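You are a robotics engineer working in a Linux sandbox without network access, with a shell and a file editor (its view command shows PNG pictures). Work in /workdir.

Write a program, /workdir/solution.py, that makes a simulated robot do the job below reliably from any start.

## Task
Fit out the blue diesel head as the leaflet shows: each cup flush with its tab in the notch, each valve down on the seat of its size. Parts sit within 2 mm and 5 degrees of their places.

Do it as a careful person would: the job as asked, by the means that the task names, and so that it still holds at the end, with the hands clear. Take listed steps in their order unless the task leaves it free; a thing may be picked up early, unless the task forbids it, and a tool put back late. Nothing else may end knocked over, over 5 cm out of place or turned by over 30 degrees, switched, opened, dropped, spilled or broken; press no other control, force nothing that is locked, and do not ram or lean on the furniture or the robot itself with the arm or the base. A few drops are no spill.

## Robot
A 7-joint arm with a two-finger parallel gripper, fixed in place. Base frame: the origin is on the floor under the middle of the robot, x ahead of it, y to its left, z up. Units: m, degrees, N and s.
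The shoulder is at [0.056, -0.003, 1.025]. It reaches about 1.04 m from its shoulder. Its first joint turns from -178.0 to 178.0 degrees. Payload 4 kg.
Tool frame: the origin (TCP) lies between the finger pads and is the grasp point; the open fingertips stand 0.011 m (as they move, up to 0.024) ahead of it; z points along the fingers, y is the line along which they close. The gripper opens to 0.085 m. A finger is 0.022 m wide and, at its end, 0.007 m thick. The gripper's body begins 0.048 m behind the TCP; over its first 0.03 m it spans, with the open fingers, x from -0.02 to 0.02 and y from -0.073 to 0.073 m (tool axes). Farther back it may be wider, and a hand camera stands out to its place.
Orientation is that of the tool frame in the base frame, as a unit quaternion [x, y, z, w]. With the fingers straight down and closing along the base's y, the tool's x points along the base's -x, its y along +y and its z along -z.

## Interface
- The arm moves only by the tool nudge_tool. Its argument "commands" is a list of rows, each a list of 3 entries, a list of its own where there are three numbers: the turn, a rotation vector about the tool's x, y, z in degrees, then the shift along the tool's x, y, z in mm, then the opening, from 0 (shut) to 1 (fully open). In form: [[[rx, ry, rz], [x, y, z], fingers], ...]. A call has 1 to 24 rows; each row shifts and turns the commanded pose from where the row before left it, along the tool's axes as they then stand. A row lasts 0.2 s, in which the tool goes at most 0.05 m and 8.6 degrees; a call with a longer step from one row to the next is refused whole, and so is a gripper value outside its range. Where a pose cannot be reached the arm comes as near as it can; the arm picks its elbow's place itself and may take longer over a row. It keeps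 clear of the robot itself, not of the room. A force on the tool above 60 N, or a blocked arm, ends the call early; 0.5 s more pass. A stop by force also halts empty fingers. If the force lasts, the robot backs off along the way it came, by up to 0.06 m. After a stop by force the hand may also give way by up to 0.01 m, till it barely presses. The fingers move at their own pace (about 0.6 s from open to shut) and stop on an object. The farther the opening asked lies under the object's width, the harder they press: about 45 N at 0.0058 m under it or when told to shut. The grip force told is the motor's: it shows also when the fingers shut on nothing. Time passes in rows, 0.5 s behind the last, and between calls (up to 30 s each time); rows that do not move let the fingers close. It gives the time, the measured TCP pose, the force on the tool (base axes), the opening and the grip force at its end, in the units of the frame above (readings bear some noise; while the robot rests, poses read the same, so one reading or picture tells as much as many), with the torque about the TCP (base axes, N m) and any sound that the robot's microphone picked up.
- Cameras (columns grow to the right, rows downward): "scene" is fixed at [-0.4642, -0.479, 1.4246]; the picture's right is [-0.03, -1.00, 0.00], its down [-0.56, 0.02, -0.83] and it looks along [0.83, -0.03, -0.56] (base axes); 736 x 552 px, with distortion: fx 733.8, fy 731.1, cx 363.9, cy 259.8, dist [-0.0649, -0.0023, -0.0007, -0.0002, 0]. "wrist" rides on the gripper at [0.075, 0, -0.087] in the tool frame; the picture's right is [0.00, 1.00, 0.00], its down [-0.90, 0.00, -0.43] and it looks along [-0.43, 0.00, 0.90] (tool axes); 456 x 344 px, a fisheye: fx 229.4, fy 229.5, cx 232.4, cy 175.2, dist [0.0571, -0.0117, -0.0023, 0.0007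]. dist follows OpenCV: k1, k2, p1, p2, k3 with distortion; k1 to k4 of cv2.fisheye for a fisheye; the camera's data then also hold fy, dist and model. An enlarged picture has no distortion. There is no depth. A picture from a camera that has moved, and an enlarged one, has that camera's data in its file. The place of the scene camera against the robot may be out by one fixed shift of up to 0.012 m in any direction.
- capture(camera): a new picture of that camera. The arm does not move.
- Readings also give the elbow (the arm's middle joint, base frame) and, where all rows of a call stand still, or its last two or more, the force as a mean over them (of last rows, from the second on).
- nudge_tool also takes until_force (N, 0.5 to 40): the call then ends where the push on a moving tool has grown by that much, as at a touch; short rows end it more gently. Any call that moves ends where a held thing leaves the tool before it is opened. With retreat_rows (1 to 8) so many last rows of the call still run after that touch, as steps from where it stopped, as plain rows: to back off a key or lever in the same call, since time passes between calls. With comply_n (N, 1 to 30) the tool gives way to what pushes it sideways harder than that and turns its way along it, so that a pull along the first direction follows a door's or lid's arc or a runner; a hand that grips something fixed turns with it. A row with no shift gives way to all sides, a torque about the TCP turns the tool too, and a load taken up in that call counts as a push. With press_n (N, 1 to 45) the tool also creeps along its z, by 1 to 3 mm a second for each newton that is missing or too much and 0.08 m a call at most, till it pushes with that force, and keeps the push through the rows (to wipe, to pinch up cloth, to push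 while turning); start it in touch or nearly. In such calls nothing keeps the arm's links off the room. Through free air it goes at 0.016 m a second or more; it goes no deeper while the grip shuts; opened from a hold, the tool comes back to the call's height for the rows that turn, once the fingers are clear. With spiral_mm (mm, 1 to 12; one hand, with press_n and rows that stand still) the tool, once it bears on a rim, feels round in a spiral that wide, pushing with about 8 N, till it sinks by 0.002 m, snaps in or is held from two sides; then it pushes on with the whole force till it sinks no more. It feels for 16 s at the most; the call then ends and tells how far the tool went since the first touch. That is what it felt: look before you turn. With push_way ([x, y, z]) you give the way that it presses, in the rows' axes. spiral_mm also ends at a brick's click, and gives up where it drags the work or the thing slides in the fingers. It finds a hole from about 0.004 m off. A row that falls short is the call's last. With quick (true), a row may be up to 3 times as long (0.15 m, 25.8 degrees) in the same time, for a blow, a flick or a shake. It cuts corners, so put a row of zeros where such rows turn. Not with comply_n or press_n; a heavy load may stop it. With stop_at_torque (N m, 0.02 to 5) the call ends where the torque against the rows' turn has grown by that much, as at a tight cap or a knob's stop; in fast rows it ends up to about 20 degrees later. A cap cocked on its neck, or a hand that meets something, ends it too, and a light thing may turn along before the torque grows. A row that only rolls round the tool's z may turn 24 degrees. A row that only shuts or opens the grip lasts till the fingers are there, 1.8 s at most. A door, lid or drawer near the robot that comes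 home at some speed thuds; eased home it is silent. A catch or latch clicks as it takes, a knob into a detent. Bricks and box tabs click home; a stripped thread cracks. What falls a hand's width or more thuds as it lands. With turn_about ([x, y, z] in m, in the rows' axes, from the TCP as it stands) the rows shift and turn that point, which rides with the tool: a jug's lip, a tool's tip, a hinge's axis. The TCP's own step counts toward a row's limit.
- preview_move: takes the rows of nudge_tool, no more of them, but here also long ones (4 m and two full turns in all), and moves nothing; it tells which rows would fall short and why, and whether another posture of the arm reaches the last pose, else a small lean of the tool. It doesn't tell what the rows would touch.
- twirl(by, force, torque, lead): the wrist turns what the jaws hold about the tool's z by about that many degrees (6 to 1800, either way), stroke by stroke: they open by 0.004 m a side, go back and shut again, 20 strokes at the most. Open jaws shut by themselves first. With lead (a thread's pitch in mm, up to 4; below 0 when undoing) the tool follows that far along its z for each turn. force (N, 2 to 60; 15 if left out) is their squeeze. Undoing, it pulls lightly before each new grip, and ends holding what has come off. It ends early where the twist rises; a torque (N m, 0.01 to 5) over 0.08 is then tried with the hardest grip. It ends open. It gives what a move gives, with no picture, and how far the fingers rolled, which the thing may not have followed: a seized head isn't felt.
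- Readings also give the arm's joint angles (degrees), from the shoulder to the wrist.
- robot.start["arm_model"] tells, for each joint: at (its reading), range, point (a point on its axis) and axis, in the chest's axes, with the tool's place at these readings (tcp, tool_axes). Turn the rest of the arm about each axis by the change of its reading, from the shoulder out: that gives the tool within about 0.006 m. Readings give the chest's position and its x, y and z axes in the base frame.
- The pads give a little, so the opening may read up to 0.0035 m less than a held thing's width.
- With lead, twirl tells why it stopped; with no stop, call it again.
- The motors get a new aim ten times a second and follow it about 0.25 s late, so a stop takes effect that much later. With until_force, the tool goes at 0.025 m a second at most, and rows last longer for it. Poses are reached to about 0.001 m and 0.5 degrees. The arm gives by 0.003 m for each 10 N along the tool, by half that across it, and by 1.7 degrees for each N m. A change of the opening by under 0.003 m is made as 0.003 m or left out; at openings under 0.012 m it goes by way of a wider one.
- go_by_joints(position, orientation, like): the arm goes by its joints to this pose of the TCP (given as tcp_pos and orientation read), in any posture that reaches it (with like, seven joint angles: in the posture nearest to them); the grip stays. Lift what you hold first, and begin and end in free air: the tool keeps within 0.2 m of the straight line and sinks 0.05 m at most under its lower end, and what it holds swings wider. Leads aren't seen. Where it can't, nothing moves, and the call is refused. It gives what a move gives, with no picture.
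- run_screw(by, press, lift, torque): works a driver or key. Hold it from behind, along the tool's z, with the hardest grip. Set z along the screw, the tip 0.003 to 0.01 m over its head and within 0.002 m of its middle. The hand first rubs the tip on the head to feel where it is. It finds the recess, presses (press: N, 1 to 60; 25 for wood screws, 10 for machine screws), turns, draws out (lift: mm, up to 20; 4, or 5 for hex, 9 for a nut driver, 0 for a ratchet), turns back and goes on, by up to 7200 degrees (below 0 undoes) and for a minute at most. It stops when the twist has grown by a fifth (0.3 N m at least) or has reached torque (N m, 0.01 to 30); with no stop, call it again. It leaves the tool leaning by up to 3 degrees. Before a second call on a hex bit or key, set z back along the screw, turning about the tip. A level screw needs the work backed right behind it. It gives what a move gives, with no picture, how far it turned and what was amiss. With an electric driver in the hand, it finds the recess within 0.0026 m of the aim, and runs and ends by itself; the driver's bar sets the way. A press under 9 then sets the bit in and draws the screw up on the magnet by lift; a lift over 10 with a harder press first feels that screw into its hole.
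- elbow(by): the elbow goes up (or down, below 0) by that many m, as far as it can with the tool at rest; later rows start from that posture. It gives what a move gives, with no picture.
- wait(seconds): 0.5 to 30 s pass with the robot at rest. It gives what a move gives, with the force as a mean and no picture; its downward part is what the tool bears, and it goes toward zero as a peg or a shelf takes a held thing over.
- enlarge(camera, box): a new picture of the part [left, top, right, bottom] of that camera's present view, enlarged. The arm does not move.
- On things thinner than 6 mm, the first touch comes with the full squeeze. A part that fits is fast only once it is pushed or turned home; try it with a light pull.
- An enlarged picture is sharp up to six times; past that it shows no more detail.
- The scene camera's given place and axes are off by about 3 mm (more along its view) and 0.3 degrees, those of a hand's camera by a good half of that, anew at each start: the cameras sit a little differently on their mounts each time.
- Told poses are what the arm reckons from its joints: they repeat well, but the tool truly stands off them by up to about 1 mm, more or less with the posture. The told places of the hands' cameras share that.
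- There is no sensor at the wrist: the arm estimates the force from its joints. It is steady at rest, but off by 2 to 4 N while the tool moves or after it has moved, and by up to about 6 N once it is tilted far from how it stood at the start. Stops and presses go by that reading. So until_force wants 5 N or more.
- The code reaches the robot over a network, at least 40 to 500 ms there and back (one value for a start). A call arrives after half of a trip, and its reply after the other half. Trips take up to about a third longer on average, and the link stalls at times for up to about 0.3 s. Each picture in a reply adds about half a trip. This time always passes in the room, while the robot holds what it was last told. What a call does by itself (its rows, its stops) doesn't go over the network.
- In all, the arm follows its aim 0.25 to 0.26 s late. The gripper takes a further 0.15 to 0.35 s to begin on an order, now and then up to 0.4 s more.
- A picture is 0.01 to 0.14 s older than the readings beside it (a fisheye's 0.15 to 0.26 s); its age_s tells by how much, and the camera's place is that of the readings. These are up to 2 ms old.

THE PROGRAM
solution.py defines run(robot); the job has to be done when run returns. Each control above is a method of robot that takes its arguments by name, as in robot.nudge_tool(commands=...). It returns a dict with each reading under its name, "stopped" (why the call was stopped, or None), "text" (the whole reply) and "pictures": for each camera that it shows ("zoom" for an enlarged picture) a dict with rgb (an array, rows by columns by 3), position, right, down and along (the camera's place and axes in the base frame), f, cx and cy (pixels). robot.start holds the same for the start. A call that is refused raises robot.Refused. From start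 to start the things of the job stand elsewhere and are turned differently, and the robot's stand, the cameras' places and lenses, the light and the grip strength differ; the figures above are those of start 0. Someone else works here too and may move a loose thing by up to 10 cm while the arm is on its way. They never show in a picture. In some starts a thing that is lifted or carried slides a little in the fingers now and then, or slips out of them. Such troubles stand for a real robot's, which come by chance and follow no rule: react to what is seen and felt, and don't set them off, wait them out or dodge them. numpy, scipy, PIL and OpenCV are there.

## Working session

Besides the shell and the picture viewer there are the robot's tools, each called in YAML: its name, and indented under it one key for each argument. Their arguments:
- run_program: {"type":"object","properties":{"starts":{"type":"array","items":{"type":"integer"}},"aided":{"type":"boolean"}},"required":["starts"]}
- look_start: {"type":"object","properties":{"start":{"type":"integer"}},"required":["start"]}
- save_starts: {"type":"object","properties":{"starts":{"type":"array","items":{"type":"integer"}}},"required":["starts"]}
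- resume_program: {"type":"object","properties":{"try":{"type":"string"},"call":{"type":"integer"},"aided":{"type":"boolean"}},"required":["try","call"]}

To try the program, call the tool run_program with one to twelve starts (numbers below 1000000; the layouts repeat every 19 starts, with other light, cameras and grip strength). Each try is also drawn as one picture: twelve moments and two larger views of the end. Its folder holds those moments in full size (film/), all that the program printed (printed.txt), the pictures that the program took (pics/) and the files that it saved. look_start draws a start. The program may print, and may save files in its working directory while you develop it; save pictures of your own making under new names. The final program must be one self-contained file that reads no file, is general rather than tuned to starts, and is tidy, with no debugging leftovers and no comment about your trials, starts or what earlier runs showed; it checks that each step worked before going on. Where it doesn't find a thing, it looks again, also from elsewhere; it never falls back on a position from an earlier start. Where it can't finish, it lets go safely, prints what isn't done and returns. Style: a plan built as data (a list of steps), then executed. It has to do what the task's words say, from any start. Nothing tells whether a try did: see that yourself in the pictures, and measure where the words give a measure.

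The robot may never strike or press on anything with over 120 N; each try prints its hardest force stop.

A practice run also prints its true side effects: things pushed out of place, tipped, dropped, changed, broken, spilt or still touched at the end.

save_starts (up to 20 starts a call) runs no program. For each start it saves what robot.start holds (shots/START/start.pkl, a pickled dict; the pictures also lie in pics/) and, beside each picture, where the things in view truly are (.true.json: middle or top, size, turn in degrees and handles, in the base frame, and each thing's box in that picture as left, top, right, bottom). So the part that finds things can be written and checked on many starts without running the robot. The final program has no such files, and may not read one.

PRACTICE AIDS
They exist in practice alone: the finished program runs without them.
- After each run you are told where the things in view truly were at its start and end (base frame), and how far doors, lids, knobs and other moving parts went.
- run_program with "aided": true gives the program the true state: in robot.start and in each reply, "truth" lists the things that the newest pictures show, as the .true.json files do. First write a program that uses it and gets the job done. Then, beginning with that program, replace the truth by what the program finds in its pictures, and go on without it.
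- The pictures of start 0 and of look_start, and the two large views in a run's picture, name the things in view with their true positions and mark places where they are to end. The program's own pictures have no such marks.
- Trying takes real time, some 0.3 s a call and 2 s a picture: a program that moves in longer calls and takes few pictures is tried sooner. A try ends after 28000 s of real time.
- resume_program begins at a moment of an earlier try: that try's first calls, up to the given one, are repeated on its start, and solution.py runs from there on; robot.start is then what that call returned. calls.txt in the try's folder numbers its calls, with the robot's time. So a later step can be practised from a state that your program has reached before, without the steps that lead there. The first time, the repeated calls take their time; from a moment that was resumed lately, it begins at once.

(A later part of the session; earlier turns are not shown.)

```bash
cd /workdir; wc -l src/*; cat src/a_model.py src/b_view.py
```

```text
  125 src/a_model.py
  260 src/b_view.py
   29 src/c_head.py
  163 src/d_parts.py
  146 src/d_room.py
  204 src/e_hand.py
  121 src/e_plan.py
  461 src/f_job.py
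   30 src/z_dev.py
 1539 total
"""Fit three precombustion cups and six valves into the diesel head.

The head is found in the pictures and the hand camera is calibrated on it.
Each part is then found, gripped, measured in the fingers against the head,
set in, pressed home and checked. Lengths are in metres, angles in degrees.
"""
import copy
from dataclasses import dataclass, replace

import cv2
import numpy as np
from scipy import ndimage
from scipy.optimize import least_squares
from scipy.spatial.transform import Rotation

MM = 0.001
UP = np.array([0.0, 0.0, 1.0])

# The head, in its own frame: origin in the middle of the deck, y toward the notches.
DECK_HALF = (135 * MM, 60 * MM)
DECK_OVER_BENCH = 115 * MM
PLATE_RIM, PLATE_HEIGHT = 18 * MM, 14 * MM
BENCH_HEIGHT, BLOCK_HEIGHT = 0.74, 40 * MM
CYLINDERS = (-80 * MM, 0.0, 80 * MM)
POCKET_Y, POCKET_RADIUS = 25 * MM, 14.25 * MM
SEAT_Y, GUIDE_DEPTH = -14 * MM, 18 * MM
DRILLINGS = (
    [(x * MM, y * MM, 5 * MM) for x in (-120, -40, 40, 120) for y in (-46, 42)]
    + [(c + x * MM, 51 * MM, 2.9 * MM) for c in CYLINDERS for x in (-27, 27)]
    + [(c, -49 * MM, 2.9 * MM) for c in CYLINDERS])


@dataclass(frozen=True)
class Kind:
    """A kind of part. Its frame lies in the middle of its top face, z up, a cup's tab along x."""
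    name: str
    radius: float
    face: float      # radius of its top face, inside the chamfer
    length: float
    stands: float    # height of its top over the bench while it waits
    place: tuple     # where it belongs, from the middle line of its cylinder


CUP = Kind("cup", 14 * MM, 13.9 * MM, 18 * MM, 18 * MM, (0.0, POCKET_Y))
LARGE = Kind("large valve", 18 * MM, 17.55 * MM, 98 * MM, 104 * MM, (18.5 * MM, SEAT_Y))
SMALL = Kind("small valve", 14 * MM, 13.68 * MM, 98 * MM, 104 * MM, (-20.5 * MM, SEAT_Y))
KINDS = (CUP, LARGE, SMALL)
STEM_RADIUS, RIM_HEIGHT = 3.5 * MM, 1.6 * MM
TAB_HALF, TAB_END, TAB_HEIGHT = 2.4 * MM, 18.4 * MM, 4 * MM
SLOT_X, SLOT_RADIUS, SLOT_HALF = -5.2 * MM, 3.25 * MM, 2.95 * MM


# ---------------------------------------------------------------- poses

def pose(position=(0, 0, 0), axes=None):
    out = np.eye(4)
    out[:3, 3] = position
    if axes is not None:
        out[:3, :3] = axes
    return out


def turn(axis, degrees):
    return pose(axes=Rotation.from_euler(axis, degrees, degrees=True).as_matrix())


def level(position, yaw):
    return pose(position) @ turn("z", yaw)


def twist(six):
    """The pose for a shift (m) and a rotation vector (rad)."""
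    return pose(six[:3], Rotation.from_rotvec(six[3:]).as_matrix())


def untwist(frame):
    return np.r_[frame[:3, 3], Rotation.from_matrix(frame[:3, :3]).as_rotvec()]


def inverse(frame):
    return pose(-frame[:3, :3].T @ frame[:3, 3], frame[:3, :3].T)


def carry(frame, points):
    return np.asarray(points, float) @ frame[:3, :3].T + frame[:3, 3]


def lifted(frame, height):
    return pose(UP * height) @ frame


def bearing(vector):
    return np.degrees(np.arctan2(vector[..., 1], vector[..., 0]))


def heading(degrees):
    return np.array([np.cos(np.radians(degrees)), np.sin(np.radians(degrees)), 0.0])


def wrap(degrees):
    return (degrees + 180) % 360 - 180


def tilt_of(frame):
    return np.degrees(np.arccos(np.clip(frame[2, 2], -1, 1)))


def gap_between(one, other):
    """The distance and the angle between two poses."""
    six = untwist(inverse(one) @ other)
    return np.linalg.norm(six[:3]), np.degrees(np.linalg.norm(six[3:]))


def unit(vectors):
    return vectors / (np.linalg.norm(vectors, axis=-1, keepdims=True) + 1e-12)


def span(low, high, step):
    return np.arange(low, high + step / 2, step)


def corners(low, high):
    return np.array([(x, y, z) for x in (low[0], high[0]) for y in (low[1], high[1])
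                     for z in (low[2], high[2])], float)


# ---------------------------------------------------------------- pictures

class View:
    """A picture with its camera. `mount` corrects the camera's told pose."""

    def __init__(self, picture, mount=np.eye(4)):
        self.rgb = np.asarray(picture["rgb"], np.float32)
        u, _, vt = np.linalg.svd(np.array([picture[k] for k in ("right", "down", "along")], float).T)
        self.told = pose(picture["position"], u @ vt)
        self.pose = self.told @ mount
        self.focal = np.array([picture["f"], picture.get("fy", picture["f"])], float)
        self.centre = np.array([picture["cx"], picture["cy"]], float)
        self.lens = picture.get("model")
        self.dist = np.array(picture.get("dist", []), float)
        self.free = np.ones(self.rgb.shape[:2], np.uint8)
        if self.lens == "fisheye":
            lit = cv2.blur(self.rgb.max(axis=2), (5, 5)) > 4
            self.free = cv2.erode(lit.astype(np.uint8), np.ones((5, 5)))
        self.whole = self.free
        self.blurred = {}

    @property
    def eye(self):
        return self.pose[:3, 3]

    def project(self, points):
        local = (np.asarray(points, float) - self.eye) @ self.pose[:3, :3]
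        if self.lens == "fisheye":
            off = np.hypot(local[..., 0], local[..., 1]) + 1e-12
            angle = np.minimum(np.arctan2(off, local[..., 2]), 1.5)
            bent = angle * np.polyval(np.r_[self.dist[3::-1], 1], angle ** 2)
            flat = local[..., :2] * (bent / off)[..., None]
        else:
            flat = local[..., :2] / np.maximum(local[..., 2:], 1e-3)
            if self.dist.any():
                k1, k2, p1, p2, k3 = self.dist
                x, y = flat[..., 0], flat[..., 1]
                r2 = np.minimum(x * x + y * y, 1.0)
                gain = 1 + k1 * r2 + k2 * r2 ** 2 + k3 * r2 ** 3
                flat = np.stack([x * gain + 2 * p1 * x * y + p2 * (r2 + 2 * x * x),
                                 y * gain + p1 * (r2 + 2 * y * y) + 2 * p2 * x * y], -1)
        return flat * self.focal + self.centre

    def sample(self, image, pixels, how=cv2.INTER_LINEAR):
        """The image's values at a two-dimensional array of pixel places."""
        pixels = np.clip(pixels, -1e4, 1e4).astype(np.float32)
        return cv2.remap(image, pixels[..., 0], pixels[..., 1], how)

    def without(self, things):
        """The same view, less what lies behind the hull of each of these sets of points."""
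        view = copy.copy(self)
        view.free = self.free.copy()
        for points in things:
            hull = cv2.convexHull(np.clip(self.project(points), -1e4, 1e4).astype(np.int32))
            cv2.fillConvexPoly(view.free, hull, 0)
        return view

    def layers(self, blur):
        """Brightness and two colour differences in linear light, in which blur leaves edges in place."""
        blur = round(blur, 1)
        if blur not in self.blurred:
            light = ((self.rgb + 4) / 128) ** 2.2
            layers = np.dstack([light.mean(axis=2), 0.7 * (light[..., 0] - light[..., 2]),
                                0.5 * (light[..., 1] - light[..., 0])])
            self.blurred[blur] = cv2.GaussianBlur(layers, (0, 0), blur)
        return self.blurred[blur]

    def pixel_size(self, point):
        return np.linalg.norm(point - self.eye) / self.focal[0]


class Chart:
    """A picture laid onto a level plane: a map of all that lies at one height."""

    def __init__(self, view, middle, half, cell):
        count = int(half / cell)
        steps = np.arange(-count, count + 1) * cell
        x, y = np.meshgrid(steps, steps)
        self.points = np.stack([x, y, 0 * x], -1) + middle
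        pixels = view.project(self.points)
        shrink = cell / view.pixel_size(middle)
        rgb = cv2.GaussianBlur(view.rgb, (0, 0), 0.4 * shrink) if shrink > 1.5 else view.rgb
        self.rgb = view.sample(rgb, pixels)
        self.seen = view.sample(view.free, pixels, cv2.INTER_NEAREST).astype(np.float32)
        self.cell = cell

    def grid(self, half):
        count = int(half / self.cell)
        return np.meshgrid(*[np.arange(-count, count + 1) * self.cell] * 2)

    def match(self, image, pattern, half, yaws, noise, least_seen=0.6):
        """Normalised correlation with a turned pattern: the best score and yaw for each cell."""
        x, y = self.grid(half)
        image = image * self.seen
        best, best_yaw = np.full(image.shape, -1.0), np.zeros(image.shape)

        def spread(layer, kernel):
            return cv2.filter2D(layer, -1, kernel.astype(np.float32), borderType=cv2.BORDER_CONSTANT)

        for yaw in yaws:
            c, s, _ = heading(yaw)
            value, weight = pattern(c * x + s * y, c * y - s * x)
            value = cv2.GaussianBlur(value.astype(np.float32), (0, 0), 0.7)
            weight = weight / weight.sum()
            share = np.maximum(spread(self.seen, weight), 1e-3)
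            mean, own = spread(image, weight) / share, spread(self.seen, weight * value) / share
            spreads = np.maximum(spread(image * image, weight) / share - mean ** 2, 0) + noise ** 2
            own_spread = np.maximum(spread(self.seen, weight * value ** 2) / share - own ** 2, 1e-3)
            score = (spread(image, weight * value) / share - mean * own) / np.sqrt(spreads * own_spread)
            score = np.where(share > least_seen, score * np.sqrt(share), -1)
            best_yaw[score > best] = yaw
            best = np.maximum(best, score)
        return best, best_yaw

    def peaks(self, score, least, apart):
        """Cells where the score peaks, the best first."""
        top = ndimage.maximum_filter(score, 2 * int(apart / self.cell) + 1)
        cells = zip(*np.nonzero((score == top) & (score > least)))
        return sorted(cells, key=lambda cell: -score[cell])


def brightness(rgb):
    return np.log(rgb.mean(axis=-1) + 12)


def warmth(rgb):
    return (rgb[..., 0] + rgb[..., 1] - 2 * rgb[..., 2]) / (rgb.sum(axis=-1) + 30)


# ---------------------------------------------------------------- fitting outlines to edges
# An outline is an array of rows: point (3), direction along the edge (3), and a sign that is
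# 1 where the picture must be brighter to the right of that direction, seen from above,
# -1 where it must be darker and 0 where it may be either.

AXES = ("x", "y", "z", "rx", "ry", "rz")
MM_AND_DEGREES = np.r_[[MM] * 3, [np.radians(1)] * 3]


def arc(x, y, z, radius, count, sign=0, start=0, end=360):
    angle = np.radians(start + (np.arange(count) + 0.5) / count * (end - start))
    c, s, one = np.cos(angle), np.sin(angle), np.ones(count)
    return np.stack([x + radius * c, y + radius * s, z * one, -s, c, 0 * one, sign * one], 1)


def line(start, end, count, sign=0):
    start, end = np.array(start, float), np.array(end, float)
    points = start + ((np.arange(count) + 0.5) / count)[:, None] * (end - start)
    return np.c_[points, np.tile(np.r_[unit(end - start), sign], (count, 1))]


def moved(frame, outline):
    return np.c_[carry(frame, outline[:, :3]), outline[:, 3:6] @ frame[:3, :3].T, outline[:, 6]]


def trace(view, frames, outline):
    """The outline's pixels in one or many frames, with the directions along and across it."""
    spin = np.swapaxes(frames[..., :3, :3], -1, -2)
    points = outline[:, :3] @ spin + frames[..., None, :3, 3]
    pixels = view.project(points)
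    along = unit(view.project(points + 1e-4 * outline[:, 3:6] @ spin) - pixels)
    return pixels, along, np.stack([-along[..., 1], along[..., 0]], -1)


def edge_strength(slope, light, sign):
    """How marked a change of light is to the eye; zero where it runs the wrong way."""
    return 2.6 * np.linalg.norm(slope, axis=-1) / (light + 0.01) ** 0.77 * (slope[..., 0] * sign >= 0)


def edge_scores(view, outline, frames, step):
    """For many frames, about `step` apart: how well the outline lies on edges, from 0 to 1."""
    frames = np.array(frames)
    blur = max(0.7 * step / view.pixel_size(frames[0, :3, 3]), 0.8)
    layers, scores = view.layers(blur), []
    for some in np.array_split(frames, len(frames) // 1000 + 1):
        pixels, along, normal = trace(view, some, outline)
        right, left, ahead, behind = (view.sample(layers, pixels + blur * way)
                                      for way in (normal, -normal, along, -along))
        light = (right[..., 0] + left[..., 0]) / 2
        marked = edge_strength(right - left, light, outline[:, 6]) - edge_strength(ahead - behind, light, 0)
        seen = view.sample(view.free, pixels, cv2.INTER_NEAREST)
        scores.append(np.sum(np.tanh(np.maximum(marked, 0) / 0.6) * seen, axis=1)
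                      / np.maximum(seen.sum(axis=1), 0.7 * len(outline)))
    return np.concatenate(scores)


def find_edges(view, frame, outline, reach):
    """For each point of the outline: its pixel, its normal and the way to the best edge along it."""
    pixels, along, normal = trace(view, frame, outline)
    steps = np.arange(-reach - 1, reach + 1.01, 0.5)
    across = pixels[:, None] + steps[None, :, None] * normal[:, None]
    profile = sum(view.sample(view.layers(0.7), across + side * along[:, None]) for side in (-1.2, 0, 1.2)) / 3
    light = ndimage.uniform_filter1d(profile[..., 0], 25, axis=1)[:, 1:-1]
    strength = edge_strength(profile[:, 2:] - profile[:, :-2], light, outline[:, 6:])
    steps = steps[1:-1]
    rows = np.arange(len(outline))
    best = np.argmax((strength * np.exp(-0.5 * (steps / reach) ** 2))[:, 1:-1], axis=1) + 1
    before, top, after = (strength[rows, best + k] for k in (-1, 0, 1))
    shift = np.clip(0.5 * (before - after) / np.minimum(before - 2 * top + after, -1e-6), -1, 1)
    seen = view.sample(view.free, across, cv2.INTER_NEAREST).all(axis=1)
    return pixels, normal, steps[best] + 0.5 * shift, top, seen


def fit_outline(sights, frame, doubt, reach):
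    """Move a frame till its outlines lie on the edges in one or more pictures.

    `sights` pairs each view with its outline. `doubt` holds how far the frame may be off along and
    about its own axes (mm, degrees), `reach` how far an outline may be off (m). Gives the frame and
    the share of the outlines that fits.
    """
    scale = np.array(doubt, float) * MM_AND_DEGREES + 1e-9
    start, state = frame, np.zeros(6)
    reach = float(np.clip(reach / sights[0][0].pixel_size(frame[:3, 3]), 2, 24))
    for reach in np.r_[np.geomspace(reach, 2, 6), 2, 2]:
        edges = [find_edges(view, frame, outline, reach) for view, outline in sights]
        pixels, normal, offset, strength, seen = (np.concatenate(column) for column in zip(*edges))
        if seen.sum() < 20:
            return frame, 0.0
        trust = seen * np.clip(strength / 0.3, 0, 1) ** 2

        def misses(at):
            trial = start @ twist(at * scale)
            now = np.vstack([view.project(carry(trial, outline[:, :3])) for view, outline in sights])
            return np.sum((now - pixels) * normal, axis=1) - offset

        miss = misses(state)
        slopes = np.stack([(misses(state + 1e-3 * e) - miss) * 1e3 for e in np.eye(6)], 1)
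        step = np.zeros(6)
        for width in np.geomspace(reach, max(0.2 * reach, 0.4), 6):
            weight = trust / (1 + ((miss + slopes @ step) / width) ** 2) ** 2 / max(0.25 * reach, 0.6) ** 2
            step = -np.linalg.solve(slopes.T @ (slopes * weight[:, None]) + np.eye(6),
                                    slopes.T @ (miss * weight) + state)
        state = state + step
        frame = start @ twist(state * scale)
    fits = seen & (np.abs(misses(state)) < 1.2) & (strength > 0.12)
    return frame, fits.sum() / max(seen.sum(), 0.25 * len(seen))


def trial_moves(ranges):
    """All shifts (mm) and turns (degrees) in ranges (low, high, step), named as in AXES."""
    moves = np.stack(np.meshgrid(*[span(*ranges.get(name, (0, 0, 1))) for name in AXES]), -1)
    moves = moves.reshape(-1, 6) * MM_AND_DEGREES
    trials = np.tile(np.eye(4), (len(moves), 1, 1))
    trials[:, :3, 3] = moves[:, :3]
    trials[:, :3, :3] = Rotation.from_rotvec(moves[:, 3:]).as_matrix()
    return trials


def locate(view, outline, frame, ranges, pivot=None):
    """Try a frame at all moves in these ranges, then fit it finely; gives it with its edge score.

    The moves go along and about the axes of `pivot`, or else the frame's own.
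    """
    pivot = frame if pivot is None else pivot
    inner = inverse(pivot) @ frame
    outline, trials = moved(inner, outline), pivot @ trial_moves(ranges)
    steps = [ranges.get(name, (0, 0, 0))[2] for name in AXES]
    best = trials[np.argmax(edge_scores(view, outline, trials, max(*steps[:3], 0.3) * MM))]
    best, _ = fit_outline([(view, outline)], best, steps, 0.3 * MM)
    return best @ inner, edge_scores(view, outline, [best], 0.3 * MM)[0]
```

```bash
cd /workdir; cat src/c_head.py src/d_parts.py src/d_room.py
```

```text
# ---------------------------------------------------------------- the head

def deck_pattern(x, y):
    holes = DRILLINGS + [(c, POCKET_Y, POCKET_RADIUS) for c in CYLINDERS] + [
        (c + kind.place[0], SEAT_Y, kind.radius - 4 * MM) for c in CYLINDERS for kind in (LARGE, SMALL)]
    solid = np.ones(x.shape)
    for hole_x, hole_y, radius in holes:
        solid[np.hypot(x - hole_x, y - hole_y) < radius] = 0
    return solid, 1.0 * ((np.abs(x) < DECK_HALF[0] - 5 * MM) & (np.abs(y) < DECK_HALF[1] - 2 * MM))


def deck_outline():
    x, y = DECK_HALF
    parts = [arc(hole_x, hole_y, 0, radius - 0.12 * MM, 12 + int(radius / MM) * 2, 1)
             for hole_x, hole_y, radius in DRILLINGS]
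    parts += [arc(c, POCKET_Y, 0, POCKET_RADIUS - 0.1 * MM, 24, 0, 115, 425) for c in CYLINDERS]
    parts += [line((-0.9 * x, s * y, 0), (0.9 * x, s * y, 0), 30) for s in (-1, 1)]
    parts += [line((s * x, -0.75 * y, 0), (s * x, 0.75 * y, 0), 12) for s in (-1, 1)]
    return np.vstack(parts)


def spot_head(view, middle, half, yaws):
    """The head's rough pose from the pattern of its holes, and the score of that match."""
    chart = Chart(view, middle, half, 2.5 * MM if half > 0.3 else 1.5 * MM)
    score, yaw = chart.match(brightness(chart.rgb), deck_pattern, 0.15, yaws, 0.08)
    cell = np.unravel_index(np.argmax(score), score.shape)
    return level(chart.points[cell], yaw[cell]), score[cell]


# ---------------------------------------------------------------- the parts in pictures

def cup_pattern(x, y):
    brass = (np.hypot(x, y) < CUP.radius) | ((x > 0) & (x < TAB_END) & (np.abs(y) < TAB_HALF))
    slot = np.hypot(x - SLOT_X, np.maximum(np.abs(y) - SLOT_HALF, 0)) < SLOT_RADIUS
    return 1.0 * (brass & ~slot), np.where(np.hypot(x, y) < 11 * MM, 3.0, np.hypot(x, y) < 20 * MM)


def facing(frame, eye):
    """The bearing of the eye in a part's frame."""
    return bearing(carry(inverse(frame), eye))


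def slot_outline():
    near, far = SLOT_X + SLOT_RADIUS, SLOT_X - SLOT_RADIUS
    return np.vstack([arc(SLOT_X, SLOT_HALF, 0, 0.98 * SLOT_RADIUS, 10, 1, 0, 180),
                      arc(SLOT_X, -SLOT_HALF, 0, 0.98 * SLOT_RADIUS, 10, 1, 180, 360),
                      line((near, -SLOT_HALF, 0), (near, SLOT_HALF, 0), 6, 1),
                      line((far, SLOT_HALF, 0), (far, -SLOT_HALF, 0), 6, 1)])


def top_outline(kind, frame, eye):
    """The edges of a part's top as the eye sees them."""
    if kind is CUP:
        return np.vstack([arc(0, 0, 0, CUP.face, 70, 0, 14, 346), slot_outline()]
                         + [line((15 * MM, y, 0), (17.8 * MM, y, 0), 6) for y in (-TAB_HALF, TAB_HALF)])
    front = facing(frame, eye)
    return np.vstack([arc(0, 0, 0, kind.face, 80),
                      arc(0, 0, -RIM_HEIGHT, kind.radius, 20, 0, front - 60, front + 60)])


def foot_outline(kind, frame, eye):
    """The edges of a part's lower end; a valve's, with its groove, is dark against the deck."""
    front, end = facing(frame, eye), -kind.length
    if kind is CUP:
        return arc(0, 0, end + 1.1 * MM, kind.face, 40, 0, front - 65, front + 65)
    left, right = (heading(front + s * 88) * STEM_RADIUS + UP * end for s in (1, -1))
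    return np.vstack([
        line(left + UP * 8 * MM, left + UP * 22 * MM, 10, 1),
        line(right + UP * 22 * MM, right + UP * 8 * MM, 10, 1),
        arc(0, 0, end + 0.4 * MM, STEM_RADIUS, 20, 1, front - 85, front + 85),
        arc(0, 0, end + 4.5 * MM, STEM_RADIUS, 14, -1, front - 70, front + 70),
        arc(0, 0, end + 5.2 * MM, 2.5 * MM, 10, 1, front - 60, front + 60)])


def hull_of(kind, frame, margin):
    """Points round a part's top and round its lower end."""
    foot = kind.radius if kind is CUP else STEM_RADIUS
    return carry(frame, np.vstack([arc(0, 0, 0, kind.radius + margin, 12)[:, :3],
                                   arc(0, 0, -kind.length, foot + margin, 12)[:, :3]]))


def ring_score(chart, radius):
    """For each cell: how much of a circle round it runs along edges."""
    root = np.sqrt(chart.rgb + 4)
    layers = cv2.GaussianBlur(np.dstack([root.mean(axis=2), root[..., 0] - root[..., 2]]), (0, 0), 0.7)
    down, right = np.gradient(layers, axis=(0, 1))
    norm = cv2.erode(chart.seen, np.ones((3, 3))) / (np.sum(right ** 2 + down ** 2, axis=2) + 0.2 ** 2)
    x, y = chart.grid(radius + 4 * chart.cell)
    ring = np.exp(-0.5 * ((np.hypot(x, y) - radius) / (0.6 * chart.cell)) ** 2)
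    wave = ring / ring.sum() * np.exp(2j * np.arctan2(y, x))
    return (cv2.filter2D(np.sum(right ** 2 - down ** 2, axis=2) * norm, -1, wave.real)
            + cv2.filter2D(np.sum(2 * right * down, axis=2) * norm, -1, wave.imag))


def spot_parts(view, kind, middle, half):
    """Likely upright parts with their tops at the height of `middle`, the likeliest first."""
    chart = Chart(view, middle, half + 25 * MM, float(np.clip(view.pixel_size(middle), 0.7 * MM, 1.4 * MM)))
    if kind is CUP:
        brass = np.sqrt(chart.rgb + 4) @ np.array([0.5, 1.0, -1.0], np.float32)
        score, yaw = chart.match(brass, cup_pattern, 20 * MM, np.arange(0, 360, 10), 0.4, 0.8)
        score[cv2.blur(warmth(chart.rgb), (9, 9)) < 0.1] = 0
    else:
        score = ring_score(chart, kind.face)
        score[cv2.blur(warmth(chart.rgb), (13, 13)) > 0.22] = 0
        yaw = 0 * score
    return [(level(chart.points[cell], yaw[cell]), score[cell])
            for cell in chart.peaks(score, 0.76 if kind is CUP else 0.6, 15 * MM)]



# ---------------------------------------------------------------- parts that have fallen

def unhidden(outline, frame, eye):
    """The part of an outline that the cup's own body does not hide."""
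    points = outline[:, None, :3]
    rays = points + unit(carry(inverse(frame), eye) - points) * np.array([1.5, 3, 6, 10, 15, 22])[:, None] * MM
    inside = ((np.hypot(rays[..., 0], rays[..., 1]) < CUP.radius - 0.5 * MM)
              & (np.abs(rays[..., 2] + CUP.length / 2) < CUP.length / 2 - 0.4 * MM))
    return outline[~inside.any(axis=1)]


def body_outline(kind, frame, eye):
    """The edges of a part's round body as the eye sees them, however it lies."""
    front = facing(frame, eye)
    radius, start, count = (CUP.radius, 2 * MM, 8) if kind is CUP else (STEM_RADIUS, 22 * MM, 30)
    sides = [line(side - UP * start, side - UP * (kind.length - 2 * MM), count)
             for side in (heading(front + s * 88) * radius for s in (1, -1))]
    if kind is not CUP:
        return np.vstack(sides + [arc(0, 0, -RIM_HEIGHT / 2, kind.radius, 40), arc(0, 0, -kind.length, radius, 8)])
    rims = [arc(0, 0, z, CUP.radius - 0.2 * MM, 36) for z in (-0.2 * MM, 0.4 * MM - CUP.length)]
    aslant = abs(unit(eye - frame[:3, 3]) @ frame[:3, 2]) < 0.95
    return unhidden(np.vstack(rims + sides * int(aslant)), frame, eye)


def tab_outline(frame, eye):
    """The edges of a cup's tab and slot that the eye can see."""
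    sides, ends = (-TAB_HALF, TAB_HALF), (0, -TAB_HEIGHT)
    edges = [line((14.5 * MM, y, z), (TAB_END, y, z), 4) for y in sides for z in ends]
    edges += [line((TAB_END, -TAB_HALF, z), (TAB_END, TAB_HALF, z), 4) for z in ends]
    edges += [line((TAB_END, y, 0), (TAB_END, y, -TAB_HEIGHT), 4) for y in sides]
    return unhidden(np.vstack(edges + [slot_outline()[::2]]), frame, eye)


def centred(kind):
    """A part's frame as seen from its middle."""
    return pose(UP * kind.length / 2)


def middle_of(kind, frame):
    return carry(frame, -UP * kind.length / 2)


def lying(kind):
    """The pose of a part on its side, x up, with its middle over the origin."""
    thin = kind.radius if kind is CUP else STEM_RADIUS
    slope = np.degrees(np.arctan2(kind.radius - thin, kind.length))
    return pose(UP * (kind.radius + thin) / 2) @ turn("y", slope - 90) @ centred(kind)


def fit_body(kind, views, guesses, shifts):
    """Of these guesses, each tried at these shifts, the pose that suits all views best, with its score."""
    def scores(frame, trials, step):
        return np.mean([edge_scores(view, body_outline(kind, frame, view.eye), trials, step) for view in views], axis=0)

    trials = [trial_moves(shifts) @ guess for guess in guesses]
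    rough = [scores(guess, some, 1.6 * MM) for guess, some in zip(guesses, trials)]
    found = []
    for best in np.argsort([-some.max() for some in rough])[:3]:
        frame = trials[best][np.argmax(rough[best])]
        for reach in (2.5 * MM, 1.2 * MM):
            sights = [(view, body_outline(kind, frame, view.eye)) for view in views]
            frame, _ = fit_outline(sights, frame, (2, 2, 2, 6, 6, 0), reach)
        found.append((frame, scores(frame, [frame], 0.6 * MM)[0]))
    return max(found, key=lambda pair: pair[1])


def fit_fallen_cup(views, middle):
    """The pose of a cup near that point, however it lies, with its score."""
    ways = [(tilt, yaw) for tilt in span(0, 90, 15)
            for yaw in np.linspace(0, 360, int(24 * np.sin(np.radians(tilt))) + 1, endpoint=False)]
    body, score = fit_body(CUP, views, [level(middle, yaw) @ turn("y", tilt) @ centred(CUP) for tilt, yaw in ways],
                           dict(x=(-4, 4, 2), y=(-4, 4, 2), z=(-4, 12, 2.7)))

    def evidence(frame):
        sights = [(view, tab_outline(frame, view.eye)) for view in views]
        return sum((edge_scores(view, outline, [frame], 0.6 * MM)[0] - 0.3) * len(outline)
                   for view, outline in sights if len(outline))

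    other_end = pose(-UP * CUP.length) @ turn("x", 180)
    return max((end @ turn("z", angle) for end in (body, body @ other_end) for angle in range(0, 360, 4)),
               key=evidence), score

# ---------------------------------------------------------------- the bench round the head

def over_deck(head, points, margin=0.0):
    return np.all(np.abs(carry(inverse(head), points)[..., :2]) < np.array(DECK_HALF) + margin, axis=-1)


def disc(radius, cell):
    steps = np.arange(-int(radius / cell), int(radius / cell) + 1) * cell
    return (np.hypot(*np.meshgrid(steps, steps)) <= radius + 1e-6).astype(np.uint8)


class Room:
    """What several pictures show round the head: upright parts, bare bench and other things."""

    CELL, HALF = 2.5 * MM, 0.45

    def __init__(self, head, views):
        self.head, self.views = head, views
        self.middle = carry(head, (-0.08, 0.05, -DECK_OVER_BENCH))
        self.bench = self.middle[2]
        self.casting = carry(head, corners(np.r_[-np.array(DECK_HALF), -DECK_OVER_BENCH], np.r_[DECK_HALF, 0]))
        charts = self.charts(0.0, [self.casting])
        self.points = charts[0].points
        self.local = carry(inverse(head), self.points)
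        before = (np.abs(self.local[..., 0]) < 0.25) & (np.abs(self.local[..., 1] - 0.15) < 0.06)
        self.blue = np.percentile(np.concatenate([warmth(c.rgb)[before & (c.seen > 0)] for c in charts]), 40)
        self.bare, _ = self.footprints(charts)
        self.upright = {kind: self.spot_upright(kind) for kind in KINDS}

    def charts(self, height, hidden):
        return [Chart(view.without(hidden), self.middle + UP * height, self.HALF, self.CELL) for view in self.views]

    def cells(self, points):
        """Row and column of the map for each point."""
        cell = np.rint((points[..., :2] - self.points[0, 0, :2]) / self.CELL).astype(int)
        return tuple(np.clip(cell[..., k], 0, len(self.points) - 1) for k in (1, 0))

    def distances(self, point):
        return np.linalg.norm(self.points[..., :2] - point[:2], axis=-1)

    def footprints(self, charts):
        """Where some picture shows the bench itself, and where all show something else on it."""
        bare = np.any([(c.seen > 0) & (warmth(c.rgb) < self.blue + 0.085) for c in charts], axis=0)
        labels, _ = ndimage.label(ndimage.binary_opening(bare, iterations=2))
        widest = labels == np.argmax(np.bincount(labels.ravel())[1:]) + 1
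        top = cv2.fillConvexPoly(np.zeros(bare.shape, np.uint8), cv2.convexHull(np.argwhere(widest)[:, ::-1].copy()), 1)
        seen = np.any([c.seen > 0 for c in charts], axis=0)
        return bare & (top > 0), ndimage.binary_opening(seen & ~bare & (top > 0))

    # parts

    def spot_upright(self, kind):
        """The parts of a kind that stand on the bench or in their block, the surest first."""
        sighted = []
        for view in self.views:
            sighted += spot_parts(view, kind, np.r_[view.eye[:2], self.bench + kind.stands], 0.22)
        found = []
        for frame, score in sorted(sighted, key=lambda pair: -pair[1]):
            top = frame[:3, 3]
            if (not self.bare[self.cells(top)] and not over_deck(self.head, top, 10 * MM)
                    and carry(inverse(self.head), top)[1] > -0.1
                    and all(np.linalg.norm(top - other[:3, 3]) > 24 * MM for other in found)):
                found.append(frame)
                log("upright", kind.name, desc(frame), score)
        return found

    def spot_fallen_cups(self, seated):
        """The middles of brass things of a cup's size that are not known cups, the likeliest first."""
        known = [hull_of(CUP, frame, 3 * MM) for frame in self.upright[CUP] + seated]
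        outer = disc(32 * MM, self.CELL)
        inner, hole = (np.pad(d, (len(outer) - len(d)) // 2) for d in (disc(11 * MM, self.CELL), disc(24 * MM, self.CELL)))
        kernel = inner / inner.sum() - 0.8 * (outer - hole) / (outer - hole).sum()
        found = []
        for on_deck in (True, False):
            charts = self.charts(11 * MM + on_deck * DECK_OVER_BENCH, known + [self.casting] * (not on_deck))
            brass = sum(c.seen * np.clip((warmth(c.rgb) - self.blue - 0.19) / 0.1, 0, 1) for c in charts)
            score = cv2.filter2D(brass / np.maximum(sum(c.seen for c in charts), 1), -1, kernel)
            score[over_deck(self.head, self.points) != on_deck] = 0
            score[self.local[..., 1] < -0.15] = 0
            found += [(score[cell] - 0.5 * np.linalg.norm(self.local[cell][:2]), charts[0].points[cell])
                      for cell in charts[0].peaks(score, 0.35, 20 * MM)]
        log("brass", [(round(float(s), 2), p.round(3).tolist()) for s, p in found])
        return [point for _, point in sorted(found, key=lambda pair: -pair[0])]

    def spot_fallen_valves(self, kind):
        """Rough poses of valves that lie on the bench, the likeliest first."""
        rest = lying(kind)

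        def pattern(x, y):
            top = x - rest[0, 3]
            half = np.maximum(STEM_RADIUS, kind.radius - 1.5 * np.maximum(top - 3 * MM, 0))
            off = np.maximum(np.abs(y) - half, np.maximum(-top - 2 * MM, top - kind.length))
            return 1.0 * (off < 0), 1.0 * (off < 8 * MM)

        found = []
        for chart in self.charts(kind.radius / 2, [self.casting]):
            other = np.clip((warmth(chart.rgb) - self.blue) / 0.12, 0, 1)
            score, yaw = chart.match(other, pattern, 65 * MM, np.arange(0, 360, 5), 0.1, 0.8)
            score[(self.local[..., 1] < -0.1) | self.bare & (score < 0.7)] = 0
            found += [(score[cell], level(self.points[cell], yaw[cell]) @ rest) for cell in chart.peaks(score, 0.55, 40 * MM)]
        log("lying", [(round(float(s), 2), desc(f)) for s, f in found])
        return [frame for _, frame in sorted(found, key=lambda pair: -pair[0])]


class Space:
    """How high the hand has to stay everywhere to take one part, and where it could leave it."""

    MARGINS = (2.5 * MM, 5 * MM, 7.5 * MM, 12.5 * MM)

    def __init__(self, room, kind, part):
        self.room, self.kind = room, kind
        middle = middle_of(kind, part)
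        others = [(other, frame) for other in KINDS for frame in room.upright[other]
                  if np.linalg.norm(middle_of(other, frame) - middle) > 18 * MM]
        known = [(kind, part)] + [pair for pair in others if pair[0] is CUP]
        _, taken = room.footprints(room.charts(0.0, [room.casting] + [hull_of(*pair, 5 * MM) for pair in known]))
        in_block = kind is not CUP and tilt_of(part) < 10
        heights = taken * (BLOCK_HEIGHT + 5 * MM if in_block else LARGE.stands + 3 * MM)
        heights[taken & over_deck(room.head, room.points, PLATE_RIM + 6 * MM)] = PLATE_HEIGHT
        heights[over_deck(room.head, room.points, PLATE_RIM)] = PLATE_HEIGHT
        for other, frame in others:
            near = room.distances(frame[:3, 3]) < other.radius + 1 * MM
            heights[near] = np.maximum(heights[near], other.stands + 2 * MM)
        leaflet = np.clip(2.5 * (-0.09 - room.local[..., 1]), 0, 0.3)
        heights = np.maximum(heights, leaflet)
        heights[over_deck(room.head, room.points, 2 * MM)] = DECK_OVER_BENCH
        self.ceilings = [room.bench + cv2.dilate(heights, disc(margin, room.CELL)) for margin in self.MARGINS]
        clear = (room.bare | (room.distances(middle) < kind.length / 2 + 15 * MM)) & (heights == 0)
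        self.open = ndimage.distance_transform_edt(clear) * room.CELL

    def crowding(self, points):
        """For each set of points: within how many of the MARGINS it comes to something."""
        cells = self.room.cells(points)
        return sum(np.any(points[..., 2] < ceiling[cells] + 1 * MM, axis=-1).astype(int) for ceiling in self.ceilings)

    def free_spots(self, shoulder):
        """A few places on the bench with room all round, near the robot."""
        room, need = self.room, self.kind.length / 2 + 20 * MM
        merit = np.minimum(self.open, need + 50 * MM) - 0.3 * room.distances(shoulder)
        merit[self.open < need] = -np.inf
        spots = []
        while len(spots) < 4 and np.isfinite(merit.max()):
            spots.append(room.points[np.unravel_index(np.argmax(merit), merit.shape)])
            merit[room.distances(spots[-1]) < 50 * MM] = -np.inf
        return spots
```

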